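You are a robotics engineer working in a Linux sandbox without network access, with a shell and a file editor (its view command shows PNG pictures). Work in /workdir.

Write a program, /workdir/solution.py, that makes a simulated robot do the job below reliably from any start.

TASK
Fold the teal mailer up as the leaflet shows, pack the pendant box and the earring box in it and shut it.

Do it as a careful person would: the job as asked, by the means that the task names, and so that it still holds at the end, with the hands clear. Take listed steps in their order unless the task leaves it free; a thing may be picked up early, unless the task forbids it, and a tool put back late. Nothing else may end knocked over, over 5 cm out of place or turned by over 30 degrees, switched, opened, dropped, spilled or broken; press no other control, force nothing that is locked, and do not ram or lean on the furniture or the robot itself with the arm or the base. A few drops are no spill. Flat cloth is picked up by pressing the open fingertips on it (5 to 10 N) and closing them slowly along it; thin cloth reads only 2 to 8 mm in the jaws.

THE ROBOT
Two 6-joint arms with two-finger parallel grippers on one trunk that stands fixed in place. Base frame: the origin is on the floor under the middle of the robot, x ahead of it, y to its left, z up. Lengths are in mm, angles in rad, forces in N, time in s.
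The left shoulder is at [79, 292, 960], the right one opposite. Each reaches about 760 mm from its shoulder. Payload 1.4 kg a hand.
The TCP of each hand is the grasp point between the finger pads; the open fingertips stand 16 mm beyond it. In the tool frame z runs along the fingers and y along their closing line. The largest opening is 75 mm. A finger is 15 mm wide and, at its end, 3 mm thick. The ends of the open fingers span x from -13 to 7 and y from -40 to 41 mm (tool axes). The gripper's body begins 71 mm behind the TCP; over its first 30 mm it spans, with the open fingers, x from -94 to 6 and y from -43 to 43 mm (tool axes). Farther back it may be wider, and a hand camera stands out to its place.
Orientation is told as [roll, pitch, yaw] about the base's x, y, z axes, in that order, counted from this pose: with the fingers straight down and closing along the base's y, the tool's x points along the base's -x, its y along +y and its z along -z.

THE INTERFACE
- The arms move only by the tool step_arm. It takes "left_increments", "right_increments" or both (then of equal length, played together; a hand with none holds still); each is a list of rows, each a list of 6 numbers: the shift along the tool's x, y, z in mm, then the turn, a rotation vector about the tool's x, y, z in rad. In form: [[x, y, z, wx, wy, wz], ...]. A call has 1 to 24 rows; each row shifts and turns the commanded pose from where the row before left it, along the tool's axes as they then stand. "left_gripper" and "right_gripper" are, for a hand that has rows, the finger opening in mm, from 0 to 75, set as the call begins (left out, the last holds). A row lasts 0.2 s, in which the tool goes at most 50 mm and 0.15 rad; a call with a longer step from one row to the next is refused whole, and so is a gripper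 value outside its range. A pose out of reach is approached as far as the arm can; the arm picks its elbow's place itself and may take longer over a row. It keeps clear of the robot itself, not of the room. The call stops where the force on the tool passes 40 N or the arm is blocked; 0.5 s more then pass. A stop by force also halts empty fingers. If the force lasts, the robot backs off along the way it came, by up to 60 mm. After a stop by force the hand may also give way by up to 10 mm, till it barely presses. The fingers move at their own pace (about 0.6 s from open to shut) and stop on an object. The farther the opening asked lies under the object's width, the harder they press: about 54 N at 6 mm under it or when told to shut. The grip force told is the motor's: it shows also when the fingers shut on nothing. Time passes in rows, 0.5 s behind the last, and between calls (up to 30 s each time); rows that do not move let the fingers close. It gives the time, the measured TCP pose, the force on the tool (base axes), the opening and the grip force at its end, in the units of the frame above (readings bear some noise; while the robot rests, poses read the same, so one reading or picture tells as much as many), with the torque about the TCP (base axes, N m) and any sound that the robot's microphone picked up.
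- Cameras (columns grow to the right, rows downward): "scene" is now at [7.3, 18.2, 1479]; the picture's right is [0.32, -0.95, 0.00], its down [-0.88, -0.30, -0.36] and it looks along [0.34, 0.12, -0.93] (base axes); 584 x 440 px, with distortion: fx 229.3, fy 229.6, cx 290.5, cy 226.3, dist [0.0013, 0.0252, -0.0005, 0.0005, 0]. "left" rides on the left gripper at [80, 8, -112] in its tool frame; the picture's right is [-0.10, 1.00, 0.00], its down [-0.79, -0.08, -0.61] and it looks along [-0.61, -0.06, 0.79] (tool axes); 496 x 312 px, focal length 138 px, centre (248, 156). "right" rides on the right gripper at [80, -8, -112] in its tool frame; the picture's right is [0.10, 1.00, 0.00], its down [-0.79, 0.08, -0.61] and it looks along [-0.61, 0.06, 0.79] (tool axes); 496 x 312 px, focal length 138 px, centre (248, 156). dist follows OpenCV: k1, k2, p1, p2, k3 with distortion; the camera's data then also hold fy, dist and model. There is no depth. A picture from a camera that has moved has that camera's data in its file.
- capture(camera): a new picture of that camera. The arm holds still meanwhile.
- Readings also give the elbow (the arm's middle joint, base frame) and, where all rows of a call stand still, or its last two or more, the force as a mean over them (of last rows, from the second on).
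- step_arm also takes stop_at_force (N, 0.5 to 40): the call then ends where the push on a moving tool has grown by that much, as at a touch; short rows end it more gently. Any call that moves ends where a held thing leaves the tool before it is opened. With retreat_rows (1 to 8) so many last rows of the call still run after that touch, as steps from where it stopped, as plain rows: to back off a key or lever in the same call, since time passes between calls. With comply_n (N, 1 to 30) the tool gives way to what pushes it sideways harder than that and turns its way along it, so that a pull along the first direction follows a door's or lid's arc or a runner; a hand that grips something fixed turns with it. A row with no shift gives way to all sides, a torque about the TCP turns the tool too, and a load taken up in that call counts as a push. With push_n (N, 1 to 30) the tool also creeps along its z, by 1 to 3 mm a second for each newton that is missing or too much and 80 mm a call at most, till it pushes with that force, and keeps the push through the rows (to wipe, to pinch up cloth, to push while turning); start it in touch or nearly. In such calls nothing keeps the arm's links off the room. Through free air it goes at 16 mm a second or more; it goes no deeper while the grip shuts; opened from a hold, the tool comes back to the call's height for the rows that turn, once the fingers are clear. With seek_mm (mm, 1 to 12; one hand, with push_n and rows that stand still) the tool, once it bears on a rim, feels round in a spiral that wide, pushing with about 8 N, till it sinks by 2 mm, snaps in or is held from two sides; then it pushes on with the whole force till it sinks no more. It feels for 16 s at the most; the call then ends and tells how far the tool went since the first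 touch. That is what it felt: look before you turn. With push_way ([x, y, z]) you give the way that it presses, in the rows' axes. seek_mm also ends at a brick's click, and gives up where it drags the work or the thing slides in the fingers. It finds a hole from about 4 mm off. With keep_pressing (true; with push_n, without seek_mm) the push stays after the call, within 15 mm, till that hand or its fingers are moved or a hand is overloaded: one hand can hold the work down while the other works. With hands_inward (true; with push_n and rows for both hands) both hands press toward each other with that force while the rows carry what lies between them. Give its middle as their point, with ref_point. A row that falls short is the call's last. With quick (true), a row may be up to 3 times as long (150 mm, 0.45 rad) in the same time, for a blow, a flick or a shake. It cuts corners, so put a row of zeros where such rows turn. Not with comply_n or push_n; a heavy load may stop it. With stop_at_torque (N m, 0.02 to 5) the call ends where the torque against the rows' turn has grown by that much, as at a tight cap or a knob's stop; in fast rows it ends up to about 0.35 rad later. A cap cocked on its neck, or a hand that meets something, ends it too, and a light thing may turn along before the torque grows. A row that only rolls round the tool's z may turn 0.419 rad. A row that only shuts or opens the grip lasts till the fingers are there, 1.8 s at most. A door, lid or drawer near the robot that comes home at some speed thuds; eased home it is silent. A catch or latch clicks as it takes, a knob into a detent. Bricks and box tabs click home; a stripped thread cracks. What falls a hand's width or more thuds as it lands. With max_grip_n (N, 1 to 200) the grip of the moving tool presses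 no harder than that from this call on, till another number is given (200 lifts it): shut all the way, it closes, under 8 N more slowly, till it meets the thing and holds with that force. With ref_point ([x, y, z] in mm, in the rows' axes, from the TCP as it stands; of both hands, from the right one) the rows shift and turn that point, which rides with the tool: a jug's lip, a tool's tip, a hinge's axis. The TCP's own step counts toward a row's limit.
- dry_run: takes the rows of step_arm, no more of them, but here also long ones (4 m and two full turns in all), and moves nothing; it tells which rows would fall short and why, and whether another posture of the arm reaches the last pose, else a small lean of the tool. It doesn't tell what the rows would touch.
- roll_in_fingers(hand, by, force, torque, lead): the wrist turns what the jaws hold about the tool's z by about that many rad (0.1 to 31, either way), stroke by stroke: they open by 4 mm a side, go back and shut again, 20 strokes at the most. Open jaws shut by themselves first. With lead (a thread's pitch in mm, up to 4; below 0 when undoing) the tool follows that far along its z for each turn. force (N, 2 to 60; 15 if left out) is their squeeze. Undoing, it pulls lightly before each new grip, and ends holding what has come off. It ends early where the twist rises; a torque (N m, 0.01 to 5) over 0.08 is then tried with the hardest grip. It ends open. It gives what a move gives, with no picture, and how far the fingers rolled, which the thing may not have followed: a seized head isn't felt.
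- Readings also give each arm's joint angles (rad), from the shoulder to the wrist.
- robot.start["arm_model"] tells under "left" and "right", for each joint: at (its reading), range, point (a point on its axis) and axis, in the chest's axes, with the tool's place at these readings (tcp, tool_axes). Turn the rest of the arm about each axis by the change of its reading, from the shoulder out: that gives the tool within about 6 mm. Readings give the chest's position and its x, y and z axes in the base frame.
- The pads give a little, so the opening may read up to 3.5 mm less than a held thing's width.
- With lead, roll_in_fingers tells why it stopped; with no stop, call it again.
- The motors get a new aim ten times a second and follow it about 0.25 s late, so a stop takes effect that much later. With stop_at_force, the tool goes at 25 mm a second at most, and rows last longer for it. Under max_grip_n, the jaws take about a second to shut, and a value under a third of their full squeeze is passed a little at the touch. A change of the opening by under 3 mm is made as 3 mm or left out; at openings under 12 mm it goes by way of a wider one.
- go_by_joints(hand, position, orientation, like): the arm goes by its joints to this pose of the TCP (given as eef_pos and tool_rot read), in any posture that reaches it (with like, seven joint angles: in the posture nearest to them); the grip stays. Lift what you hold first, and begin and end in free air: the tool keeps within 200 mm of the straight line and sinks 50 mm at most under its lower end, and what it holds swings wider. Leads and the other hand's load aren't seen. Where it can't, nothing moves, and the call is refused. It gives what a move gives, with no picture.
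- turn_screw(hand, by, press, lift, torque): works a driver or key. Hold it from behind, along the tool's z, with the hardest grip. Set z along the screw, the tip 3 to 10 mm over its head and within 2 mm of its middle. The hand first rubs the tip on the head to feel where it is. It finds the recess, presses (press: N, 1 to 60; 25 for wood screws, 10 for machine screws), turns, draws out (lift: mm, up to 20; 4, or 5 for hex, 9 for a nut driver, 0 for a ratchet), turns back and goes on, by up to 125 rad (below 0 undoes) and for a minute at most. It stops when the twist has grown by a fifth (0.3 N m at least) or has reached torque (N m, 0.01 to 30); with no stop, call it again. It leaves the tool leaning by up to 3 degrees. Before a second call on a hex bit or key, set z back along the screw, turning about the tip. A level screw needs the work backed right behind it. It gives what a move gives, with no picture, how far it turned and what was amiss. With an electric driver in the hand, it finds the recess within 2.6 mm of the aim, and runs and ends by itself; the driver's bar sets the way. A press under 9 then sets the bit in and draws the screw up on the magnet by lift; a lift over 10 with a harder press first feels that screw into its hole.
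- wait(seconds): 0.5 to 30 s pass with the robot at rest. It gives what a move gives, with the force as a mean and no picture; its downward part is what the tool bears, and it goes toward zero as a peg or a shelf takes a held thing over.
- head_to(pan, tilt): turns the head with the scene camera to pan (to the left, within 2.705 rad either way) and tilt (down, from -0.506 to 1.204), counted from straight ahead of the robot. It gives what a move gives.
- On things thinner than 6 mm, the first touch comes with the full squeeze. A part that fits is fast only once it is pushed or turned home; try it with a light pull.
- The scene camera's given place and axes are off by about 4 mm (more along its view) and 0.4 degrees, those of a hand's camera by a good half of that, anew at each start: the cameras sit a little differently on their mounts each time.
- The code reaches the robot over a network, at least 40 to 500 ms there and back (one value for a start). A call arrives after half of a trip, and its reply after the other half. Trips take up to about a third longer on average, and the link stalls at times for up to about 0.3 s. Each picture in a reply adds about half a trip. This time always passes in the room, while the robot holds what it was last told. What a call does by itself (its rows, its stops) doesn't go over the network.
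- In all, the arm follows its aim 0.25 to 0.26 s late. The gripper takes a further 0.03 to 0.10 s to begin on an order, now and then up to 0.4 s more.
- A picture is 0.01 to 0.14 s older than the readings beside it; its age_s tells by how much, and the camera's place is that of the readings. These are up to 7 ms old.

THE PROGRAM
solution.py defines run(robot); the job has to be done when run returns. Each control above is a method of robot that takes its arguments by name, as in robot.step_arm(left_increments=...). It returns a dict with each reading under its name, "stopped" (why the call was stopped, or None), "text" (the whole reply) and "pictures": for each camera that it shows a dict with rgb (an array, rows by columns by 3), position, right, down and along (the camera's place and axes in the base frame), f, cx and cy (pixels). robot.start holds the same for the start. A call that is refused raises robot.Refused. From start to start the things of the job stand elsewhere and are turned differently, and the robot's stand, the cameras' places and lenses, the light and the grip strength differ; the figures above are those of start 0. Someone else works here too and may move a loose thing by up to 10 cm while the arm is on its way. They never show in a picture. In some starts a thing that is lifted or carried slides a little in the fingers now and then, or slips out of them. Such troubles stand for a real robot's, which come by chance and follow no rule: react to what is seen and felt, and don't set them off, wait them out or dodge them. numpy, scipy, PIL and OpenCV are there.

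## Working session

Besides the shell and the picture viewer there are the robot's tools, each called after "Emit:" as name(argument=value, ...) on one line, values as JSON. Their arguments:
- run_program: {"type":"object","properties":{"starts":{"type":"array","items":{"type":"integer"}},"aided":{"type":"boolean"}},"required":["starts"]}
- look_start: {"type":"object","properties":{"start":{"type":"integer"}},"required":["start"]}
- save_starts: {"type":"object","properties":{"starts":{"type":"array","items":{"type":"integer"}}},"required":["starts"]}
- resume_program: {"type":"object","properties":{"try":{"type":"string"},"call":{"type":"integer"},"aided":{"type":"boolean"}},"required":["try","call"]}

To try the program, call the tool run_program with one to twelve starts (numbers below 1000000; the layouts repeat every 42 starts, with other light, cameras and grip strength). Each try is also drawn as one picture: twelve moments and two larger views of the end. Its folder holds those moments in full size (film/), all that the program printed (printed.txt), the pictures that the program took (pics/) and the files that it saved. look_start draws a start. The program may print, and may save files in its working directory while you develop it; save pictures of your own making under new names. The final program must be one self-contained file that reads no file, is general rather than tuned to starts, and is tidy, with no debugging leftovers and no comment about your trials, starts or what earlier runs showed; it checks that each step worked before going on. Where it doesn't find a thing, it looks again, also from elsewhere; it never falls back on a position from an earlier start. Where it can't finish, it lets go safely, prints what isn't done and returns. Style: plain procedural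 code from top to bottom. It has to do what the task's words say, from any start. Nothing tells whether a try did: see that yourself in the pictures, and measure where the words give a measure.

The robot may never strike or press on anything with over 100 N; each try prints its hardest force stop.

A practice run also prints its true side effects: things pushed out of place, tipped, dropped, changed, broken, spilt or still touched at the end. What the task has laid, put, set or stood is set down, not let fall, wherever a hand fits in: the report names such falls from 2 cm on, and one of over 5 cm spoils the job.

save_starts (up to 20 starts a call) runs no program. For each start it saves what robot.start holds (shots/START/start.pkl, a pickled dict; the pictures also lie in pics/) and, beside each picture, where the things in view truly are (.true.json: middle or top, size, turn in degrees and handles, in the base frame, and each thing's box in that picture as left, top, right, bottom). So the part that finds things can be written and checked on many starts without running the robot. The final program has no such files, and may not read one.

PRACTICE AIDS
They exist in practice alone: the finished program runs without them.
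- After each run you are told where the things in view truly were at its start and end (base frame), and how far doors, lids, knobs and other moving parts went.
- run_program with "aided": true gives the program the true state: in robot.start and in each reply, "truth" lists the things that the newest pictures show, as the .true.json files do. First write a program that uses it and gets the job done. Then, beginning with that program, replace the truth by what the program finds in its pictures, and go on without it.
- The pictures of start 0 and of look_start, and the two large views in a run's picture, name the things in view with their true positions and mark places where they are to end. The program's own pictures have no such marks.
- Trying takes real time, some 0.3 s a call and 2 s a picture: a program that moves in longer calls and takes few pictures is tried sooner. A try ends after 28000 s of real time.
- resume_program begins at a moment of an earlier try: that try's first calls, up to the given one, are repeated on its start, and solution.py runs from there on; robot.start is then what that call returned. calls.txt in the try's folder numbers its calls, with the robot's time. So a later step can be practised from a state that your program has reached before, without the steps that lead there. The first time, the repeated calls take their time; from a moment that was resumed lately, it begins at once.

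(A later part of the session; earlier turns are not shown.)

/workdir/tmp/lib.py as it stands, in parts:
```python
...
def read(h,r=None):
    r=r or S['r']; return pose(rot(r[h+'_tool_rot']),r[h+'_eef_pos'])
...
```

```bash
cd /workdir; mkdir -p old; for f in model motion ops pack main things vision; do cp $f.py old/${f}_085.py; done; cat st.sh; ./st.sh 085 | cut -c1-900; grep -h END runs/085*/out.txt | tr '\n' ';'
```

```text
#!/bin/bash
# st.sh RUNPREFIX: tries per stage and troubles
for d in runs/$1_start*; do echo -n "${d##*start}: "; grep -E "==|While|Not done|Traceback|END|folded" $d/out.txt | sed -E 's/^ *[0-9.]+ == [0-9]+ //; s/While trying to [^:]*: (.*)/!\1/; s/fold the //; s/^ *([0-9]+)\.[0-9] END.*/END\1/; s/the //g; s/ within reach//; s/^Not done.*/NOTDONE/' | awk '{ if ($0 ~ /^!/) {o=substr($0,1,16); gsub(/ /,"_",o)} else if (NF>1) {o=""; for(i=1;i<=NF;i++) o=o substr($i,1,1)} else o=$0; if (o==p) n++; else {if (p!="") printf "%s%s ", p, (n>1?"*" n:""); p=o; n=1} } END {printf "%s\n", p}' | cut -c1-${2:-330}; done
126: fmab sb*2 riw*3 liw llw fw*3 bw*2 fllw st*2 lbe lfe rbe rfe rlw*2 rrw frlw rrw fb pb*2 tf llw rlw sl*2 Tmifpas thc END1706
127: fmab sb*2 riw liw llw fw*5 bw*2 fllw st*2 lbe*3 lfe rbe*2 !hands_cannot_ge rbe !hands_cannot_ge rbe rfe rlw !mailer_has_been rlw*7 !hands_cannot_sl rlw*2 NOTDONE thc END2084
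128: fmab sb*2 riw liw !a_hand_met_some liw llw fw*2 !a_hand_met_some fw bw*2 fllw st*2 lbe*2 lfe rbe rfe rlw*3 !a_hand_met_some rlw !a_hand_met_some rlw !a_hand_met_some rlw rrw*2 fb pb*2 !a_hand_met_some pb tf llw rlw sl !lid_does_not_fo sl*2 NOTDONE thc END2093
131: fmab sb*3 riw liw llw fw*2 !a_hand_met_some fw*2 bw*2 fllw st*2 lbe lfe rbe !mailer_has_been rbe*3 rfe rlw*2 rrw*2 fb pb*2 tf llw*2 rlw !hands_cannot_ge rlw !hands_cannot_ge rlw sl*2 Tmifpas thc END2055
134: fmab sb*2 riw liw llw fw*2 !hands_cannot_ge fw*2 bw*2 fllw st*2 lbe lfe rbe rfe rlw*2 rrw*2 fb pb*3 tf llw rlw sl*3 Tmifpas thc END1823
140: fmab sb*2 riw*2 liw llw fw*4 !a_hand_met_some fw*2 !a_hand_met_some fw bw*2 fllw st*2 lbe lfe rbe rfe rlw*2 rrw*2 fb pb*2 tf llw rlw sl*2 Tmifpas thc END1727
151: fmab sb*2 riw liw llw fw*3 bw !a_hand_met_some bw*5 fllw !hands_cannot_sl fllw !hands_cannot_sl fllw !hands_cannot_sl st !hands_cannot_sl st*2 lbe*2 lfe rbe rfe rlw fllw rlw rrw*2 fb pb*2 tf llw*2 rlw NOTDONE thc END2079
153: fmab sb*3 riw*3 liw llw fw*2 bw*2 fllw st*2 lbe*2 lfe rbe rfe rlw*2 rrw*2 fb pb*3 tf llw rlw sl*2 !hands_cannot_ge sl !hands_cannot_ge sl !hands_cannot_ge sl !hands_cannot_ge sl !hands_cannot_ge sl !hands_cannot_ge sl !hands_cannot_ge sl !hands_cannot_ge sl !hands_cannot_ge NOTDONE thc END1792
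156: fmab sb !a_pose_was_out_ sb*2 riw liw llw fw*3 bw*3 !a_hand_met_some fllw !hands_cannot_sl fllw !hands_cannot_sl fllw !hands_cannot_sl st !hands_cannot_sl st !hands_cannot_sl st !hands_cannot_sl lbe !hands_cannot_sl lbe !hands_cannot_sl lbe !hands_cannot_sl lbe !hands_cannot_sl lbe !hands_cannot_sl lbe !hands_cannot_sl NOTDONE t
158: fmab sb*2 riw liw llw fw*2 bw*2 fllw st !hands_cannot_sl st !hands_cannot_sl st !hands_cannot_sl lbe !hands_cannot_sl lbe !hands_cannot_sl lbe !hands_cannot_sl lbe !hands_cannot_sl lbe*2 NOTDONE thc END1011
163: fmab sb*2 riw liw llw fw*3 bw*2 fllw st*2 lbe*3 lfe rbe rfe rlw*2 !hands_cannot_sl rlw !hands_cannot_sl rlw rrw*2 fb pb*2 tf llw rlw sl*4 Tmifpas thc END1728
166: fmab sb*3 riw liw llw fw*3 bw*2 fllw st*2 lbe lfe rbe rfe rlw*2 rrw*2 fb pb*4 tf llw rlw sl*3 Tmifpas thc END1469
1706.9 END real 3967 cpu 571;2084.5 END real 4811 cpu 723;2093.7 END real 4365 cpu 496;2055.1 END real 5019 cpu 942;1823.2 END real 4020 cpu 613;1727.2 END real 3939 cpu 532;2079.2 END real 4800 cpu 803;1792.5 END real 4903 cpu 1306;1035.1 END real 2907 cpu 651;1011.5 END real 2477 cpu 395;1728.8 END real 4033 cpu 624;1469.7 END real 3410 cpu 412;
```

```bash
cd /workdir && for n in 156 158 151 163 127; do echo "--- $n"; grep -E " slide \[|^While|plan lever" runs/085_start$n/out.txt | cut -c1-120 | head -14; done; sed -n '/^def card_room/,/^$/p' *.py | head -24
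```

```text
--- 156
  60.8 slide [325.  131.2 -76.9] [215.8 218.7 -49.4] -25.0 13.2 14.7
While trying to slide the blank within reach: a pose was out of reach.
 110.6 slide [325.  130.1 -77.3] [303.6 152.  -69.4] -3.0 14.7 14.7
 153.1 plan lever right inner wall 11.9
 181.0 plan lever left inner wall 13.4
 213.1 plan lever left lid wing 12.0
 238.5 plan lever front wall 4.2
 266.8 plan lever front wall 10.2
 292.4 slide [333.8 155.  -53.7] [328.9 180.1 -63.7] -16.0 14.2 14.7
While trying to fold the back wall: a hand met something.
 632.5 slide [325.   93.8 -79.6] [260.  157.9 -64. ] -20.2 4.9 -13.7
While trying to flatten the left lid wing: the hands cannot slide the mailer.
 672.8 slide [331.5 126.9 -77.7] [270.4 163.2 -68.3] -19.5 13.5 -18.3
While trying to flatten the left lid wing: the hands cannot slide the mailer.
--- 158
  66.3 slide [336.   89.4 -74.9] [280.3  87.9 -62.8] -6.8 14.7 14.7
 123.1 plan lever right inner wall 12.9
 156.2 plan lever left inner wall 12.9
 191.5 plan lever left lid wing 11.9
 220.4 plan lever front wall 12.3
 253.2 slide [329.1  98.4 -47.1] [290.2 113.3 -57.3] -8.1 14.7 14.7
 603.7 slide [376.6  49.6 -85.8] [284.6  85.7 -74.5] -9.8 13.8 -14.0
While trying to slide the tray within reach: the hands cannot slide the mailer.
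 624.6 slide [375.   53.8 -84.5] [285.9 108.5 -72.1] -10.1 13.4 -21.8
While trying to slide the tray within reach: the hands cannot slide the mailer.
 644.4 slide [381.4  52.3 -86.7] [290.4 115.5 -73.4] -10.7 14.0 -15.1
While trying to slide the tray within reach: the hands cannot slide the mailer.
 660.7 slide [379.   61.3 -86.6] [296.5 123.2 -77.6] -10.3 13.6 -15.1
While trying to fold the left back ear: the hands cannot slide the mailer.
--- 151
  70.6 slide [345.9  56.4 -83.1] [311.7  79.8 -77.3] -2.9 14.7 14.7
 123.7 plan lever right inner wall 11.7
 155.2 plan lever left inner wall 13.3
 187.4 plan lever left lid wing 10.8
 216.7 plan lever front wall 12.4
 246.9 plan lever front wall 11.4
 276.1 slide [325.9  77.9 -55.8] [272.   84.9 -65.4] -15.8 14.3 14.2
While trying to fold the back wall: a hand met something.
 739.4 slide [343.8  51.1 -81.6] [260.3  71.9 -64.7] -18.7 13.8 -13.3
While trying to flatten the left lid wing: the hands cannot slide the mailer.
 785.8 slide [385.6 126.2 -45. ] [308.9 101.9 -27.8] -12.1 13.0 -16.4
While trying to flatten the left lid wing: the hands cannot slide the mailer.
 827.8 slide [401.9 130.6 -46.3] [291.6 110.1 -36.3] -13.3 12.7 -12.9
While trying to flatten the left lid wing: the hands cannot slide the mailer.
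--- 163
  58.8 slide [360.3 118.  -70.1] [294.8 205.9 -57.2] -24.6 10.9 14.7
 108.1 plan lever right inner wall 9.6
 135.1 plan lever left inner wall 13.3
 163.2 plan lever left lid wing 12.4
 188.6 plan lever front wall -3.2
 188.6 slide [370.8 120.6 -76.2] [363.5 122.1 -72.2] -1.4 14.6 14.7
 271.1 plan lever front wall 11.6
 493.2 slide [395.  103.7 -82.6] [383.  112.7 -77.2] -2.0 13.6 14.0
 697.5 slide [402.7 110.6 -86.8] [398.9 110.3 -84.7] -0.9 13.5 14.7
 942.7 slide [375.1 109.7 -74. ] [388.5 116.8 -81.7] -2.4 14.1 -23.4
While trying to roll the left wall: the hands cannot slide the mailer.
 979.5 slide [392.7  98.  -79.5] [388.3 115.1 -82.6] -1.6 14.7 -21.3
While trying to roll the left wall: the hands cannot slide the mailer.
1012.8 slide [378.6 107.1 -75.4] [386.3 120.3 -83.1] -2.2 13.4 6.4
--- 127
  59.0 slide [395.  45. -69.] [351.6  34.9 -40.4] -6.8 14.7 14.6
 110.8 plan lever right inner wall 12.6
 136.3 plan lever left inner wall 12.8
 166.0 plan lever left lid wing 9.1
 191.9 plan lever front wall 12.8
 218.1 plan lever front wall 12.8
 243.8 plan lever front wall 11.6
 503.7 slide [420.  45. -78.] [420.7  44.7 -69.5] -2.6 13.9 11.6
 694.0 slide [420.  45. -88.] [421.3  43.3 -82.7] -1.6 14.2 14.4
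 816.0 slide [420.  45. -78.] [423.2  44.4 -82.5] -1.4 14.4 14.7
While trying to fold the right back ear: the hands cannot get at the back wall.
 906.5 slide [395.  45. -78.] [410.3  45.6 -80.1] -1.7 14.1 14.7
While trying to fold the right back ear: the hands cannot get at the back wall.
 993.7 slide [420.  45. -88.] [409.5  45.2 -83.3] -1.8 14.5 14.4
def card_room(shapes):
    """Free room round the mailer in each of these shapes; its base has to stay on the table."""
    points = card_points(panels(shapes))
    free = np.minimum(plate_distance(points).min(-1), inland(points[..., :len(RIM[0]), :]).min(-1))
    for frame, half in S['things'].values():
        gaps = box_distance(points, frame, half)
        free = np.minimum(free, gaps.min(-1) + np.clip(gaps, -2, 0).sum(-1))
    return free

def card_room(shapes):
    """Free room round the mailer in each of these shapes; its base has to stay on the table."""
    points = card_points(panels(shapes))
    free = np.minimum(plate_distance(points).min(-1), inland(points[..., :len(RIM[0]), :]).min(-1))
    for frame, half in S['things'].values():
        gaps = box_distance(points, frame, half)
        free = np.minimum(free, gaps.min(-1) + np.clip(gaps, -2, 0).sum(-1))
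    return free
```

```bash
cd /workdir && cat off.py; for n in 156 158 151; do echo "--- $n"; grep -E "== [0-9]+ (flatten|slide the tray)" runs/085_start$n/out.txt | head -3; done; sed -n '/== .* fold the back wall/,/cannot slide/p' runs/085_start156/out.txt | cut -c1-170 | tail -42
```

```text
"offline planning: from off import *; load(run, name) or fresh(start)"
import os; os.environ['FAKE']='1'
import ops, dev, pickle, glob, builtins, util
from dev import *
import motion, model, vision, pack, things, main
def load(run,name):
    S.update(pickle.load(open(glob.glob('/workdir/runs/%03d*/state_%s.pkl'%(run,name))[0],'rb'))); S['reply']={'clock':0,'text':''}
def fresh(n=15,things=True):
    class R: start=util.start(n)
    R.start['truth']=list(util.truth(n).values()); begin(R); m=S['true']['teal mailer']; S['x'][:3]=*m['centre'][:2],m['yaw']; true_things()
    if not things: S['things']={}; S['edge']=np.array([1,0,0.])
for m in (ops,motion,vision,pack,things,main): m.debug=lambda *a: None; m.described=described
def seta(**k):
    for n,v in k.items():
        n={short(m):m for m in NAMES[1:]}.get(n,n); S['x'][SLOT[n]]=v
def why(hand,path,shapes,opening=0,touching=.3):
    q=joints_for(hand,path); c,r,b=body(hand,q,opening); slack=np.maximum(0,16-.3*b)*touching-r
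    d=card_distance(panels(np.atleast_2d(shapes)),c)+slack
    k=np.unravel_index(d.argmin(),d.shape)
    lim=np.minimum(q-LOW,HIGH-q); j=np.unravel_index(lim.argmin(),lim.shape)
    return 'table %.0f card %.0f(%s step %d ball %d h%.0f) plate %.0f joint%d %.0f(step %d) '%((c[...,2]-TABLE+slack).min(),d.min(),short(NAMES[k[1]]),k[0],k[2],b[k[2]],(plate_distance(c)-r-12)[...,4:].min(),j[1],lim.min(),j[0])+' '.join('%s %.0f'%(n,(box_distance(c,*t)+slack).min()) for n,t in S['things'].items() if n in('board','leaflet'))
--- 156
 632.5 == 369 flatten the left lid wing
 672.8 == 379 flatten the left lid wing
 711.3 == 389 flatten the left lid wing
--- 158
 535.7 == 268 flatten the left lid wing
 603.7 == 295 slide the tray within reach
 624.6 == 305 slide the tray within reach
--- 151
 739.4 == 386 flatten the left lid wing
 785.8 == 396 flatten the left lid wing
 827.8 == 406 flatten the left lid wing
         peek bw 94 l 7 llw 20 at 335,158,741,-57 t0
 510.4   look 167/190 bw 46 l 1  
 510.4 == 291 fold the back wall
 510.4 plan left lid work -4 pin 5
 521.0   look 176/186  off [ 0.7  4.2 -0.4] 
 530.5 pin right (155 -6 -7|y4 l23>7) [-8.0, 0.3, 31.0] dz -3.6 roll -0.5
 541.5   look 201/238 at 337,157,742,-57 t0  
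 541.5 push left (-60 116 41|y124 l49>147) (-60 53 64|y106 l46>120) (-60 9 22|y84 l43>114)
 551.8    stamp 0.0 -8.8 (-59 20 27|y87 l42>114) [0.8, 1.8, 0.3]
 552.9    stamp 0.0 -4.7 (-59 17 24|y86 l42>114) [3.9, 1.9, -1.1]
 554.0    stamp 0.0 -0.4 (-59 17 19|y85 l42>115) [4.1, 3.1, -0.7]
 555.2    stamp 0.0 2.4 (-60 16 16|y83 l42>116) [3.4, 3.9, -0.8]
 556.9    stamp 5.5 12.0 (-65 19 5|y81 l39>114) [-0.7, 2.8, 2.4]
 556.9    got (-60 115 41|y124 l49>147)(-60 54 62|y106 l46>120)(-61 18 32|y89 l43>112) [-0.7, 2.8, 2.4]
         peek bw 67 at 308,140,741,-45 t0
 563.0   look 343/379 bw 48  
 563.0 == 325 fold the back wall
 563.0 plan left lid work 7 pin 6
 583.1 pin right (147 -2 -9|y-18 l22>-12) [-5.6, -2.4, 33.5] dz -6.9 roll -1.4
 588.2 push left (-39 105 50|y97 l57>121) (-39 51 63|y92 l56>129) (-39 9 20|y52 l36>109)
 599.1    stamp 0.0 -16.4 (-37 10 37|y63 l43>116) [2.5, 1.7, 3.3]
 600.4    stamp 0.0 -14.1 (-36 9 35|y60 l41>114) [1.1, 2.1, 6.0]
 601.7    stamp 0.0 -11.3 (-36 7 33|y57 l40>112) [4.7, 3.0, 7.3]
 603.0    stamp 0.0 -8.4 (-36 5 30|y54 l38>110) [4.6, 5.0, 10.5]
 604.7    stamp 5.5 -5.5 (-35 5 28|y54 l38>110) [1.2, 3.7, 15.1]
 606.4    stamp 11.0 -3.7 (-35 5 25|y54 l38>111) [0.0, -0.5, 18.1]
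 608.0    stamp 16.5 -1.0 (-35 6 22|y53 l37>111) [-0.8, 0.3, 23.9]
 609.8    stamp 22.0 1.8 (-35 8 19|y53 l36>111) [-3.6, -0.2, 25.5]
 609.8    got (-38 104 49|y97 l57>121)(-43 50 61|y92 l55>128)(-36 12 39|y66 l44>117) [-3.6, -0.2, 25.5]
         peek fw 80 bw 155 l -10 lbe -51 llw 12 rbe -51 at 308,138,741,-44 t0
 614.8 stopped: stopped in row 11 (right hand): the force on the tool passed its limit at 42 N (the readings are from after the stop); the commanded pose is now the measu
While trying to fold the back wall: a hand met something.
 617.9   look 184/222 bw 96 l 0 lbe -29 llw 14 rbe -29 at 306,135,741,-42 t0  WRONG lbe -1(-29)
 632.5   look 206/245 bw 93  
 632.5 == 369 flatten the left lid wing
 632.5 plan left left lid wing work 0 pin 14
 632.5 plan left left lid wing work 0 pin 14
 632.5 plan left left lid wing work 0 pin 14
 632.5 plan left left lid wing work 0 pin 14
 632.5 plan left left lid wing work 8 pin 12
 632.5 slide [325.   93.8 -79.6] [260.  157.9 -64. ] -20.2 4.9 -13.7
While trying to flatten the left lid wing: the hands cannot slide the mailer.
```

```bash
cd /workdir && sed -n '/== .* roll the left wall/,$p' runs/085_start127/out.txt | cut -c1-175 | head -75
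```

```text
1131.2 == 653 roll the left wall
1138.8 plan left left outer wall work 10 pin 14
1153.7   look 213/274 bw 60 rfe 91 at 442,112,741,-93 t0  WRONG rfe 83(91)
While trying to roll the left wall: the mailer has been moved.
1156.6   look 245/282 rfe 81 at 442,114,741,-94 t0  WRONG rwt 5(1)
1163.5   look 306/350   WRONG rwt 5(1)
1163.5 == 672 roll the left wall
1166.7 plan left left outer wall work -6 pin 13
1166.7 plan left left outer wall work -24 pin 13
1166.7 plan left left outer wall work -7 pin 13
1166.7 plan left left outer wall work -10 pin 13
1166.7 plan left left outer wall work 12 pin 14
1166.7 slide [420.  45. -78.] [429.8  82.4 -85.9] -4.5 14.0 14.7
1202.1   look 149/172   WRONG rwt 5(1)
1209.8 pin right (141 -11 0|y-174 l14>3) [0.0, 0.3, 13.3] dz -3.6 roll -0.4
1216.8   look 147/174   WRONG rwt 5(1)
1223.5 pin left (-130 -5 0|y152 l1>37) [-2.6, 0.7, 10.5] dz -2.4 roll 0.9
1225.2   look 211/250 at 434,83,741,-87 t0 off [-3.8  2.8 -0.1] WRONG rwt 5(1)
1228.3   look 210/246 at 426,45,741,-80 t0  WRONG rwt 5(1)
1235.9 plan left left outer wall work 10 pin 14
1251.0   look 264/302 bw 62  WRONG rwt 6(1)
1259.0 pin right (37 -5 -0|y88 l8>-96) [-1.1, -2.5, 23.1] dz -3.1 roll -0.7
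1266.7   look 138/154   WRONG rwt 6(1)
1266.7 push left (-174 5 5|y106 l62>-159) (-146 5 42|y116 l59>-154) (-97 5 50|y98 l23>-172)
1277.8    got (-174 1 4|y106 l62>-159)(-143 -0 50|y114 l61>-156)(-91 10 60|y98 l26>-171) [-1.0, 7.8, 14.4]
         peek lfe 146 lbe 99 low 94 liw 15
1283.8   look 307/359 lfe 84 lbe 86 low 49  WRONG rwt 6(1)
1283.8 == 737 roll the left wall
1283.8 plan left back wall work -9 pin 14
1283.8 plan left back wall work -11 pin 14
1283.8 plan left back wall work -7 pin 14
1283.8 plan left back wall work -1 pin 14
1283.8 plan left back wall work -9 pin 14
1283.8 plan left back wall work -3 pin 14
1283.8 plan left back wall work -12 pin 14
1314.0   look 148/159   WRONG rwt 6(1)
1321.6 pin right (142 -1 -1|y3 l11>9) [-2.4, 0.0, 24.4] dz -3.9 roll -0.9
1331.0   look 161/189   WRONG rwt 6(1)
1331.0 push left (-22 98 72|y110 l79>170) (-22 84 80|y116 l81>168) (-22 52 86|y89 l59>159)
1340.1    got (-22 98 72|y110 l79>170)(-22 81 82|y117 l82>168)(-21 53 89|y90 l60>159) [4.1, 0.6, -0.1]
         peek bw 93 l 5 lbe 88
1346.4   look 173/225 bw 78 l 1 lbe 86  
1346.4 plan left front wall work 15, same pin
1362.6 push left (0 -62 44|y-65 l22>-104) (0 -60 45|y-67 l27>-80) (0 -55 45|y-65 l18>-106)
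1370.7    got (-0 -63 44|y-65 l22>-104)(3 -59 46|y-67 l27>-82)(-3 -56 44|y-65 l18>-103) [-0.4, -2.8, -0.9]
         peek fw 93 lfe 88
1375.9 plan left left inner wall work -4, same pin
1387.9 bite left [ 0.7 12.6  0.  -0.2 39. ] [60.  60.  60.  58.  54.  53.  48.  37.  26.  10.5]
         peek lfe 90 lbe 90 low 90 lwt 18 liw 35
         peek lwt 65 liw 98
1405.9 squeezed 8.6 20.5 (-92 -0 13|y90 l13>-88) [0.5, -0.8, -0.9]
         peek fw 91 lwt 60 liw 120
1408.8 seating 7 15 11.6 15.9 (-92 -3 11|y90 l14>-61) [2.2, 4.5, 14.7]
1411.5 seating -3 8 9.7 7.3 (-94 -4 7|y90 l12>-101) [2.8, -4.1, 2.0]
1414.6 seating 10 22 13.8 22.6 (-93 -5 8|y90 l15>-50) [-5.1, 9.4, 11.3]
         peek at 426,45,743,-80 t1
1416.9 stopped: stopped in row 6 (left hand): the held thing left the tool; the commanded pose is now the measured one [] [-0.4, 0.6, 0.0] [1.3, -0.4, 5.8]
1420.8 seating -4 7 9.2 32.1 (-95 -11 3|y90 l11>-105) [5.8, -8.4, 0.5]
         peek rwt 2
1424.8 seating 13 30 14.0 31.4 (-93 -10 12|y89 l16>-39) [-4.3, 11.6, 19.5]
         peek lwt 61 row 3 at 426,45,747,-80 t3
1428.3 seating -4 6 10.0 8.6 (-94 -10 4|y90 l11>-107) [3.6, -6.7, -3.3]
         peek lwt 60 row -0 at 426,45,741,-80 t0
1432.2 seating 15 38 15.9 33.7 (-93 -9 12|y89 l17>-35) [-7.3, 14.5, 20.7]
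         peek lwt 62 liw 118 row 3 at 427,45,747,-80 t3
1434.5 stopped: stopped in row 6 (left hand): the held thing left the tool; the commanded pose is now the measured one [] [-3.2, 3.8, 4.3] [0.8, -1.2, 8.7]
1438.7 stopped: stopped in row 16 (left hand): the held thing left the tool; the commanded pose is now the measured one [] [-1.9, -0.4, 1.5] [1.3, -2.9, 9.9]
1442.1 seating 0 6 8.9 22.1 (-95 -9 5|y90 l11>-86) [-1.3, -4.5, -1.6]
         peek lwt 60 liw 120 row 0 at 427,45,743,-80 t1
1444.7 seating 9 12 12.4 14.0 (-93 -10 6|y89 l13>-49) [-4.2, 6.3, 9.1]
         peek lwt 62
1449.6   look 220/262 lfe 87 lbe 86 low 50 lwt 35 liw 72  WRONG lwt 57(35) liw 52(72)
1449.6 == 828 roll the left wall
1449.6 plan left back wall work 6, same pin
1463.1   look 89/105 l -2 at 427,45,741,-80 t0  WRONG liw 55(72)
```

```bash
cd /workdir && python3 - <<'E'
import glob,re
for f in sorted(glob.glob('runs/085*/out.txt')):
    L=open(f).read().split('\n'); cur={}
    for i,l in enumerate(L):
        for k,v in re.findall(r'\b(bw|fw) (-?\d+)(?![\d(])',l.split('WRONG')[0]): cur[k]=v
        if ' bite ' in l:
            out=[];n=0
            for m in L[i+1:i+40]:
                if '==' in m or 'While' in m: break
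                if 'peek' in m: out.append(' '.join(a[1:]+b for a,b in re.findall(r'\b([lr](?:ow|wt|iw)) (-?\d+)',m)))
                if 'seating' in m: n+=1
                if 'SOUND' in m: out.append('CLICK')
                if 'squeezed' in m: out.append('S'+m.split()[2])
                if 'look' in m: out.append('=> '+' '.join(a[1:]+b for a,b in re.findall(r'\b([lr](?:ow|wt|iw)) (-?\d+)',m.split('WRONG')[0])))
            print(f[14:17],l.split()[2][0],re.findall(r'\[(.*?)\]',l)[0].split(),cur,'n%d'%n,' | '.join(o for o in out if o)[:170])
E
```

```text
126 l ['1.', '24.9', '2.6', '10.2', '37.6'] {'fw': '93', 'bw': '89'} n3 ow90 wt25 iw28 | wt92 iw70 | S8.6 | wt68 iw112 | wt75 iw106 | wt76 iw104 | CLICK | wt80 iw100 | => 
126 r ['1.', '22.8', '0.5', '0.1', '38.4'] {'fw': '89', 'bw': '88'} n2 ow90 wt14 iw28 | wt99 iw61 | S8.9 | wt70 iw110 | wt77 iw103 | CLICK | wt83 iw98 | => 
127 l ['0.7', '12.6', '0.', '-0.2', '39.'] {'fw': '93', 'bw': '78'} n9 ow90 wt18 iw35 | wt65 iw98 | S8.6 | wt60 iw120 | wt2 | wt61 ow3 | wt60 ow-0 | wt62 iw118 ow3 | wt60 iw120 ow0 | wt62 | => ow50 wt35 iw72
127 l ['0.3', '9.7', '-4.4', '-0.1', '41.8'] {'fw': '91', 'bw': '78'} n9 ow81 wt37 iw77 | ow90 wt52 iw112 | S8.6 | wt57 iw122 | wt60 iw120 ow2 | ow-1 | ow3 | ow-0 | ow2 | => ow50 iw73 ow-0
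127 l ['0.6', '8.8', '-0.5', '1.', '36.9'] {'fw': '91', 'bw': '77'} n9 ow81 iw76 | ow90 wt50 iw113 | S9.5 | wt55 iw123 | wt57 | wt53 | wt58 iw121 ow2 | ow-0 | ow4 | ow-0 | ow2 | => ow50 iw74 ow-0
127 l ['0.7', '9.8', '-0.', '-0.2', '38.4'] {'fw': '91', 'bw': '76'} n9 ow84 iw77 | ow90 wt50 iw113 | S9.2 | wt56 iw123 | wt58 | wt55 | wt58 iw122 | wt55 | wt59 ow2 | ow-0 | iw120 ow4 | ow-0 | wt60 ow3 | => ow50 iw74 ow-0
127 l ['0.3', '14.8', '0.', '0.', '38.'] {'fw': '91', 'bw': '75'} n9 ow85 wt26 iw85 | ow90 wt51 iw113 | S8.6 | wt57 iw122 | wt60 iw120 | ow2 | ow-0 | wt61 iw118 ow2 | ow-0 | => ow50 iw74
127 l ['0.4', '9.1', '-0.5', '-0.3', '38.'] {'fw': '91', 'bw': '76'} n9 ow84 iw78 | ow90 wt50 iw113 | S8.6 | wt56 iw123 | wt58 | wt54 iw121 | wt58 ow2 | ow-0 | wt60 iw119 ow4 | ow-0 | ow2 | => ow50 iw74 ow-0
128 l ['0.1', '26.4', '-0.8', '-0.5', '36.'] {'fw': '93', 'bw': '93'} n3 ow90 wt11 iw44 | wt26 iw134 | S10.0 | wt54 iw124 | wt61 iw119 | wt62 iw117
128 l ['1.', '28.7', '-2.2', '0.4', '37.7'] {'fw': '93', 'bw': '93'} n0 wt126 iw-17
128 l ['1.', '24.9', '-1.7', '0.1', '37.4'] {'fw': '93', 'bw': '91'} n0 ow91 wt98
128 l ['0.9', '25.3', '-2.2', '0.7', '38.1'] {'fw': '91', 'bw': '91'} n3 ow85 wt82 iw15 | ow90 wt95 iw66 | S21.2 | wt90 iw75 | S18.4 | wt80 iw87 | wt76 iw94 | CLICK | wt83 iw97 | => 
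128 r ['0.4', '23.', '-0.4', '-0.', '38.1'] {'fw': '91', 'bw': '88'} n2 ow90 wt14 iw38 | wt96 iw65 | S18.4 | wt76 iw94 | S8.4 | wt70 iw110 | wt79 iw101 | CLICK | wt82 iw98 | => 
131 l ['0.6', '25.8', '0.1', '0.6', '39.3'] {'fw': '93', 'bw': '93'} n3 ow90 wt25 iw33 | wt91 iw72 | S8.6 | wt70 iw111 | wt76 iw104 | CLICK | wt80 iw100 | => 
131 r ['0.1', '20.', '-1.4', '-0.3', '37.9'] {'fw': '89', 'bw': '90'} n1 ow90 wt16 iw34 | wt98 iw62 | S9.0 | wt74 iw107 | CLICK | wt80 iw100 | => 
134 l ['0.5', '22.5', '0.2', '-0.1', '37.5'] {'fw': '93', 'bw': '88'} n3 ow90 wt17 iw39 | ow89 wt88 iw75 | S8.7 | wt69 iw111 | ow90 wt76 iw104 | CLICK | wt80 iw100 | => 
134 r ['0.3', '22.5', '0.2', '0.3', '37.8'] {'fw': '91', 'bw': '88'} n1 ow90 wt22 iw35 | wt98 iw62 | S8.7 | wt70 iw110 | CLICK | wt80 iw101 | => 
140 l ['0.8', '25.5', '-5.2', '0.1', '38.'] {'fw': '87', 'bw': '93'} n2 ow90 wt18 iw34 | wt97 iw63 | S16.2 | wt73 iw98 | S8.6 | wt70 iw110 | wt76 iw104 | CLICK | wt81 iw99 | => 
140 r ['0.4', '23.9', '0.2', '0.', '37.6'] {'fw': '88', 'bw': '89'} n1 ow90 wt22 iw32 | wt98 iw62 | S16.2 | wt72 iw100 | S8.6 | wt70 iw110 | CLICK | wt80 iw101 | => 
151 l ['0.7', '13.3', '-2.7', '-6.9', '38.4'] {'fw': '93', 'bw': '93'} n3 ow90 wt15 iw36 | wt92 iw70 | S9.2 | wt69 iw111 | wt78 iw102 | wt74 iw106 | CLICK | wt81 iw99 | => 
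151 r ['0.7', '9.2', '0.', '-0.', '38.'] {'fw': '91', 'bw': '89'} n2 ow90 wt19 iw33 | wt99 iw61 | S20.4 | wt80 iw88 | S8.5 | wt70 iw110 | wt79 iw101 | CLICK | wt82 iw98 | => 
153 l ['0.4', '22.9', '-1.', '0.1', '38.'] {'fw': '93', 'bw': '93'} n3 ow90 wt24 iw34 | wt77 iw87 | S8.6 | wt69 iw111 | wt76 iw104 | wt70 iw110 | CLICK | wt80 iw100 | => wt78
153 r ['0.1', '18.8', '-1.2', '-0.', '38.'] {'fw': '91', 'bw': '89'} n2 ow90 wt17 iw35 | wt98 iw63 | S8.8 | wt70 iw110 | wt78 iw102 | CLICK | wt83 iw97 | => 
163 l ['0.5', '29.8', '0.3', '-20.', '50.'] {'fw': '93', 'bw': '93'} n9 ow90 wt21 iw38 | wt88 iw75 | S8.7 | wt69 iw111 | wt76 iw104 | wt78 iw102 | ow-1 | wt76 iw104 | =>  | => 
163 r ['0.8', '23.1', '-0.', '0.3', '38.3'] {'fw': '90', 'bw': '90'} n1 ow90 wt14 iw37 | wt98 iw63 | S9.0 | wt70 iw110 | CLICK | wt80 iw101 | => 
166 l ['0.8', '25.3', '-0.6', '0.', '37.8'] {'fw': '87', 'bw': '91'} n1 ow90 wt22 iw34 | wt98 iw62 | S8.8 | wt72 iw108 | CLICK | wt80 iw100 | => 
166 r ['0.6', '21.7', '-0.2', '0.5', '37.6'] {'fw': '88', 'bw': '89'} n2 iw99 ow90 wt20 iw31 | wt98 iw62 | S9.1 | wt70 iw110 | wt79 iw101 | CLICK | wt82 iw99 | => 
```

```bash
cd /workdir && grep -nE "lwt|liw" runs/085_start131/out.txt | tail -5 | cut -c1-160; sed -n '/== .* shut the lid/,$p' runs/085_start131/out.txt | cut -c1-150 | head -40; ls runs/085_start131/film | tail -4
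```

```text
393:1981.8   look 33/36 at 441,66,741,-93 t0 off [ 2.2 -6.5  3.5] WRONG fw 86(90) lwt 81(95) liw 99(84)
395:1996.0   look 52/68   WRONG lwt 81(95)
418:2029.0   look 90/109  off [ 3.5 -8.2  0.4] WRONG lwt 81(95) liw 99(84)
420:2047.0   look 118/130   WRONG lwt 81(95) liw 99(84)
423:2055.1   look 31/38 fw 89 bw 91 l 91 tf 88 lfe 89 lbe 88 low 90 lwt 95 liw 84 llw 89 rfe 90 rbe 89 row 90 rwt 81 riw 98 rlw 91 at 438,66,741,-92 t0  WRONG l
1959.1 == 1066 shut the lid
1959.1 plan right tuck flap work 11 pin 4
1981.8   look 33/36 at 441,66,741,-93 t0 off [ 2.2 -6.5  3.5] WRONG fw 86(90) lwt 81(95) liw 99(84)
1986.7 prop left (1 56 54|y75 l74>174)
1996.0   look 52/68   WRONG lwt 81(95)
1996.0 shut right [ 0.3 33.9 16.3 -0.1 35.6 -0.1]
2000.7 shutting [ 0 55] 52.9 (1 44 206|y-174 l39>-27) (-0 44 207|y-174 l39>-27)
         peek l 2
2003.2 shutting [14 66] 55.8 (-1 9 190|y-170 l46>-39) (-0 7 187|y-170 l45>-38)
         peek bw 91 l 11 tf 68
2005.6 shutting [21 85] 55.8 (-3 6 165|y-174 l40>-25) (-0 -2 158|y-175 l38>-24)
         peek l 15 tf 85
2008.2 shutting [ 24 103] 47.2 (-4 7 140|y180 l35>-3) (-0 -2 134|y180 l34>0)
         peek tf 108
2010.2 stopped: stopped in row 4 (right hand): the held thing left the tool; the commanded pose is now the measured one [] [0.1, -0.2, 0.0] [-0.6, -2.
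2012.3 shutting [ 36 116] 38.2 (-4 -6 127|y-175 l34>-31) (-0 -10 120|y-175 l33>-31)
         peek l 28 tf 120 at 437,66,741,-92 t0
2015.0 shutting [ 50 122] 32.8 (-6 -3 123|y-174 l45>-57) (-0 -19 104|y-173 l40>-54)
         peek tf 141
2016.8 shutting [ 65 116] 33.5 (-4 -26 91|y-174 l45>-66) (-0 -28 85|y-174 l44>-66)
         peek l 58 tf 126 llw 88
2020.0 shutting [ 74 106] 41.8 (-5 -32 85|y-177 l27>-49) (-0 -36 79|y-177 l25>-49)
         peek l 66 tf 106 at 439,67,741,-92 t0
2022.1 shutting [82 98] 46.8 (-5 -38 77|y-179 l19>-26) (-0 -40 73|y-179 l18>-27)
         peek l 78 tf 100
2023.9 shutting [91 90] 49.7 (-4 -39 66|y-180 l17>3) (-0 -40 66|y180 l16>3)
         peek l 91 tf 88
2029.0   look 90/109  off [ 3.5 -8.2  0.4] WRONG lwt 81(95) liw 99(84)
2029.0 == 1109 shut the lid
2047.0   look 118/130   WRONG lwt 81(95) liw 99(84)
The mailer is folded, packed and shut.
2047.0 == 1119 take the hands clear
2055.1   look 31/38 fw 89 bw 91 l 91 tf 88 lfe 89 lbe 88 low 90 lwt 95 liw 84 llw 89 rfe 90 rbe 89 row 90 rwt 81 riw 98 rlw 91 at 438,66,741,-92 t0  W
2055.1 END real 5019 cpu 942
08_1839s.png
09_1945s.png
10_1996s.png
11_2056s.png
```

```bash
cd /workdir && sed -n '/== .* shut the lid/,$p' runs/085_start153/out.txt | cut -c1-150 | head -64; grep -A8 '== .* fold the tuck' runs/085_start153/out.txt | cut -c1-150 | tail -6
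```

```text
1364.9 == 870 shut the lid
1364.9 plan right tuck flap work 2 pin 3
1380.2   look 124/161   WRONG lwt 81(77)
1384.2 prop left (-8 56 32|y82 l72>167)
1392.5   look 124/164 at 464,53,741,-77 t0  WRONG lwt 81(77)
1392.5 shut right [ 0.3 50.  20.9 -2.3 36.  -5.3]
1396.3 shutting [ 0 55] 55.4 (1 64 207|y-177 l52>-18) (1 63 207|y-178 l52>-18)
1399.1 shutting [14 66] 55.4 (1 13 192|y-171 l57>-30) (0 12 189|y-171 l57>-29)
         peek fw 89 bw 91 l 10 tf 68
1401.3 shutting [21 85] 55.4 (-0 1 164|y-178 l53>-18) (1 2 160|y-178 l52>-18)
         peek l 1 tf 76
1404.2 shutting [ 24 103] 46.5 (-2 12 146|y176 l52>-6) (0 1 137|y174 l50>-4)
         peek l 6 tf 45 at 461,52,742,-78 t0
1406.8 shutting [ 36 116] 38.7 (-2 4 132|y-176 l45>-26) (-1 -7 123|y-177 l43>-22)
         peek l 16 tf 46 at 459,56,742,-83 t0
1409.0 shutting [ 50 122] 36.4 (-6 -2 125|y-171 l48>-47) (-2 -16 106|y-173 l44>-44)
         peek l 22 tf 53 at 451,64,741,-86 t0
1411.6 stopped: stopped in row 5 (right hand): the held thing left the tool; the commanded pose is now the measured one [] [0.0, 0.3, 0.1] [-0.7, -1.7
1413.4 shutting [ 65 116] 35.1 (-10 -15 104|y-172 l49>-59) (-2 -26 88|y-172 l44>-59)
         peek l 44 tf 34 rlw 88 at 463,72,742,-88 t0
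1416.2 shutting [ 74 106] 41.6 (-8 -30 86|y-176 l29>-39) (-2 -35 82|y-177 l27>-39)
         peek l 63 tf -27 lwt 76
1417.9 shutting [82 98] 46.8 (-6 -35 80|y-178 l23>-19) (-2 -38 76|y-179 l22>-18)
         peek l 72 tf -54 at 463,70,741,-87 t0
1419.4 shutting [91 90] 50.2 (-6 -38 68|y180 l22>5) (-2 -39 69|y180 l21>6)
         peek l 88 tf -82
1424.0   look 142/193 l 64 tf -46 at 462,67,741,-84 t0  WRONG lwt 81(76) rlw 82(88)
1424.0 == 912 shut the lid
1424.0 plan left tuck flap work -9 pin -32
1424.0 plan left tuck flap work -9 pin -33
1424.0 plan left tuck flap work -9 pin -31
1424.0 plan left tuck flap work -8 pin -33
1424.0 plan left tuck flap work -9 pin -31
1424.0 plan left tuck flap work -52 pin -33
1424.0 plan left tuck flap work -11 pin -32
1424.0 plan left tuck flap work -8 pin -31
1424.0 plan left tuck flap work -8 pin -33
1424.0 plan left tuck flap work -9 pin -31
1424.0 plan left tuck flap work -9 pin -31
1424.0 plan left tuck flap work -100 pin -42
1424.0 plan left tuck flap work -8 pin -31
1424.0 plan left tuck flap work -8 pin -32
1424.0 plan left tuck flap work -9 pin -32
While trying to shut the lid: the hands cannot get at the tuck flap.
1457.3   look 190/255 l 52 tf -36  WRONG tf -42(-36) lwt 81(76) rlw 82(88)
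1471.5   look 215/264   WRONG lwt 81(76) rlw 100(88)
1471.5 == 925 shut the lid
1471.5 plan left tuck flap work -8 pin -31
1471.5 plan left tuck flap work -8 pin -32
1471.5 plan left tuck flap work -9 pin -31
1471.5 plan left tuck flap work -8 pin -31
1471.5 plan left tuck flap work -9 pin -32
1471.5 plan left tuck flap work -47 pin -36
1471.5 plan left tuck flap work -13 pin -31
1471.5 plan left tuck flap work -8 pin -31
1471.5 plan left tuck flap work -10 pin -31
1471.5 plan left tuck flap work -8 pin -30
1471.5 plan left tuck flap work -8 pin -31
1471.5 plan left tuck flap work -94 pin -35
1471.5 plan left tuck flap work -9 pin -32
1471.5 plan left tuck flap work -11 pin -32
1471.5 plan left tuck flap work -12 pin -31
While trying to shut the lid: the hands cannot get at the tuck flap.
1505.0   look 162/207   WRONG lwt 81(76) rlw 100(88)
1211.0 plan left tuck flap work -8 pin 11
1211.0 plan left tuck flap work -7 pin 11
1211.0 plan left tuck flap work 7 pin 10
1211.0 plan left tuck flap work -16 pin 7
1211.0 plan left tuck flap work 5 pin 10
1211.0 plan left tuck flap work 7 pin 11
```

```bash
cd /workdir && cat > tmp/shuts.py <<'E'
import glob,re,sys
for f in sorted(sum([glob.glob('/workdir/runs/%s*/out.txt'%r) for r in sys.argv[1:]],[])):
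    L=open(f).read().split('\n'); cur={}
    for i,l in enumerate(L):
        for k,v in re.findall(r'\b(l|tf|llw|rlw) (-?\d+)(?![\d(])',l.split('WRONG')[0]): cur[k]=v
        if ' prop ' in l: pr=re.findall(r'\((.*?)\|',l)[0]
        if ' shut right' in l:
            out=[];c=dict(cur)
            for m in L[i+1:i+40]:
                for k,v in re.findall(r'\b(l|tf) (-?\d+)(?![\d(])',m.split('WRONG')[0]): c[k]=v
                if 'shutting' in m:
                    a,b=[list(map(float,t.split())) for t in re.findall(r'\((.*?)\|',m)]; out.append(['%d,%d'%(a[1]-b[1],a[2]-b[2]),''])
                if out: out[-1][1]='%s/%s'%(c['l'],c['tf']) if 'look' not in m and '==' not in m else out[-1][1]
                if 'While' in m: out.append(['!','']);break
                if 'look' in m: out.append(['=>','%s/%s'%(c['l'],c['tf'])]); break
            print(f.split('/')[3][1:].replace('_start',':'),[round(float(x)) for x in re.findall(r'\[(.*?)\]',l)[0].split()],pr,'%s/%s'%(cur['l'],cur['tf']),' '.join('%s(%s)'%(b,a) for a,b in out[1:]))
E
python3 tmp/shuts.py 084 085
```

```text
84:101 [0, 32, 8, 0, 30, 1] -2 56 37 -6/54 8/72(1,0) 14/89(7,3) 14/110(8,3) 24/127(6,2) 37/136(6,5) 55/130(4,4) 67/105(3,2) 79/99(1,-1) 92/88(0,-3) 92/88(=>)
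84:107 [1, 33, 14, 0, 30, -1] 1 56 45 -1/53 9/72(0,1) 14/90(7,4) 14/108(6,4) 32/116(-1,2) 48/123(-3,1) 61/119(-2,3) 67/105(2,4) 78/99(-1,1) 91/89(-3,-1) 91/88(=>)
84:116 [0, 8, 0, 0, 32, -2] -3 53 44 -1/52 10/70(1,2) 12/89(7,6) 12/111(7,3) 28/123(-2,1) 42/132(-1,3) 55/129(2,3) 66/105(3,3) 76/101(2,3) 89/91(-1,0) 89/91(=>)
84:123 [0, 37, 3, -5, 32, -11] 0 56 48 -2/53 10/72(2,-1) 15/90(8,3) 17/109(8,2) 33/121(-1,-2) 49/129(-2,-5) 62/126(3,-2) 70/104(5,-2) 82/97(2,-4) 92/88(2,-4) 92/88(=>)
84:86 [1, 50, 31, 0, 33, -5] 0 58 43 -8/54 -8/52(-2,-6) -5/74(10,7) -12/79(36,25) -10/94(37,31) -4/101(36,40) 0/107(40,52) -5/107(-8,-8) -5/107(-4,-6) -5/107(-4,-10) -7/55(=>)
84:95 [0, 34, 12, 0, 32, -3] -0 57 47 -1/52 9/73(-1,-1) 14/89(5,4) 14/108(8,3) 37/116(-3,-1) 52/123(-3,-3) 63/121(-1,-1) 71/104(2,1) 81/98(-2,-2) 92/88(-3,-3) 92/88(=>)
85:126 [0, 48, 24, 0, 36, 0] 2 58 44 -1/48 10/69(3,2) 10/93(2,2) 13/104(8,9) 33/114(-3,2) 48/122(-3,0) 60/122(1,2) 66/106(5,3) 77/100(4,2) 90/89(3,-2) 90/89(=>)
85:128 [0, 50, 32, 2, 36, -4] -0 57 47 -1/52 9/68(3,3) 9/89(3,6) 1/95(21,26) (!)
85:128 [0, 25, 12, 4, 33, 0] -3 57 48 1/55 10/70(3,0) 14/90(9,4) 14/108(8,4) 33/116(-2,0) 53/120(-4,-6) 64/119(-1,-3) 72/103(4,0) 80/98(1,-2) 92/88(1,-3) 92/88(=>)
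85:131 [0, 34, 16, 0, 36, 0] 1 56 54 -0/50 11/68(2,3) 15/85(8,7) 15/108(9,6) 28/120(4,7) 28/141(16,19) 58/126(2,6) 66/106(4,6) 78/100(2,4) 91/88(1,0) 91/88(=>)
85:134 [0, 30, 9, 1, 36, 0] 2 56 43 -1/51 10/72(1,-1) 14/90(6,4) 14/111(7,3) 28/126(1,-1) 43/134(0,1) 55/134(3,5) 67/109(3,1) 79/99(2,-1) 92/88(0,-2) 92/88(=>)
85:140 [1, 27, 8, 0, 34, 0] -1 55 47 -1/52 10/68(1,3) 14/87(7,7) 14/106(7,6) 27/125(2,4) 44/129(-1,1) 57/127(1,4) 68/105(3,2) 79/99(2,0) 92/88(2,-2) 92/88(=>)
85:153 [0, 50, 21, -2, 36, -5] -8 56 32 -8/54 10/68(1,3) 1/76(-1,4) 6/45(11,9) 16/46(11,9) 22/53(14,19) 44/34(11,16) 63/-27(5,4) 72/-54(3,4) 88/-82(1,-1) 64/-46(=>)
85:163 [0, 45, 16, 1, 35, -5] 18 59 37 -1/46 8/65(2,5) 10/87(4,8) 11/104(10,9) 26/119(4,7) 38/129(4,7) 51/127(4,7) 62/107(5,6) 71/104(8,5) 87/93(5,1) 87/93(=>)
85:166 [1, 31, 10, 0, 35, -2] -4 58 49 -1/51 10/68(3,3) 14/87(6,5) 14/108(7,4) 31/121(-3,0) 44/130(0,1) 56/126(1,2) 67/105(1,1) 78/100(0,0) 91/88(-1,-3) 91/88(=>)
```

```bash
cd /workdir && awk '$1>425 && $1<1132 || /peek|While/' runs/085_start127/out.txt | sed -n '/flatten the left/,/roll the left wall/p' | grep -v 'plan \|stamp' | grep -E "bw|==|push|While|slide|got" | cut -c1-150 | head -60
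```

```text
 474.7 == 291 flatten the left lid wing
 498.9    got (-110 63 117|y-30 l52>153) (-110 61 117|y-30 l52>153) [-1.6, -2.3, -0.5] 2.7 12.2
 503.7 == 307 slide the tray within reach
 503.7 slide [420.  45. -78.] [420.7  44.7 -69.5] -2.6 13.9 11.6
 544.0 == 342 slide the tray within reach
 544.0 == 342 fold the left back ear
 556.5   look 172/222 bw 83  WRONG bw 90(83) llw -14(-6)
 573.9   look 107/134   WRONG bw 87(83) llw -11(-6)
 573.9 push left (-116 80 15|y92 l56>167) (-112 24 18|y115 l46>-162) (-60 32 17|y117 l53>-124)
 583.5    got (-116 77 12|y92 l57>167)(-111 13 15|y115 l46>-165)(-59 30 15|y117 l53>-124) [0.4, -0.2, 2.9]
 588.9 == 368 fold the left back ear
 597.4 push left (-126 59 19|y94 l53>164) (-104 19 22|y130 l42>-157) (-60 33 20|y138 l54>-141)
 607.0    got (-125 58 18|y94 l53>163)(-102 14 20|y129 l42>-159)(-61 33 16|y139 l53>-140) [0.3, 0.0, 0.9]
         peek bw 82 lbe 8
 611.8 == 384 fold the left back ear
 622.7 push left (-126 54 17|y71 l58>168) (-101 19 21|y120 l46>-157) (-60 34 19|y116 l46>-119)
 633.3    got (-125 54 17|y71 l58>167)(-98 17 22|y119 l46>-158)(-56 36 22|y117 l46>-120) [-2.1, 1.5, 2.7]
         peek bw 77 lbe 154
 638.7 == 400 fold the left front ear
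 678.5 push left (-115 -81 12|y11 l27>-95) (-114 -27 22|y-15 l43>-167) (-60 -34 21|y-11 l32>157)
 688.9    got (-117 -81 11|y11 l27>-94)(-115 -21 24|y-14 l43>-164)(-58 -32 22|y-12 l33>158) [-1.7, 0.6, 0.4]
 694.0 == 429 fold the right back ear
 694.0 slide [420.  45. -88.] [421.3  43.3 -82.7] -1.6 14.2 14.4
 801.7 push right (116 86 9|y111 l59>-1) (113 24 22|y69 l60>-32) (58 35 19|y41 l54>-52)
 810.8    got (117 85 7|y111 l59>-1)(113 14 16|y69 l59>-30)(54 31 18|y42 l54>-51) [-4.0, -0.8, 2.8]
         peek bw 36 rbe 124
 816.0   look 245/279 bw 54 rbe 65  
 816.0 == 492 fold the right back ear
 816.0 slide [420.  45. -78.] [423.2  44.4 -82.5] -1.4 14.4 14.7
 877.7   look 243/292 bw 56 at 429,42,741,-82 t0 off [-3.6  2.6 -0.1] 
While trying to fold the right back ear: the hands cannot get at the back wall.
 906.5 == 534 fold the right back ear
 906.5 slide [395.  45. -78.] [410.3  45.6 -80.1] -1.7 14.1 14.7
 965.7   look 253/319 bw 58 at 402,40,741,-79 t0  
While trying to fold the right back ear: the hands cannot get at the back wall.
 993.7 == 578 fold the right back ear
 993.7 slide [420.  45. -88.] [409.5  45.2 -83.3] -1.8 14.5 14.4
1090.3 push right (110 37 28|y57 l54>-18) (84 32 31|y42 l39>-26) (63 44 23|y26 l41>-27)
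1097.8    got (109 37 28|y58 l55>-17)(81 34 34|y43 l40>-26)(64 45 23|y26 l41>-27) [-1.7, -1.4, 2.5]
1103.3 == 637 fold the right front ear
1113.3 push right (114 -86 12|y10 l33>-60) (113 -25 24|y69 l51>-59) (59 -32 23|y116 l46>-12)
1125.5    got (114 -82 13|y10 l34>-61)(114 -20 27|y68 l52>-60)(60 -25 23|y116 l47>-14) [-0.5, -1.0, 1.3]
1131.2 == 653 roll the left wall
```

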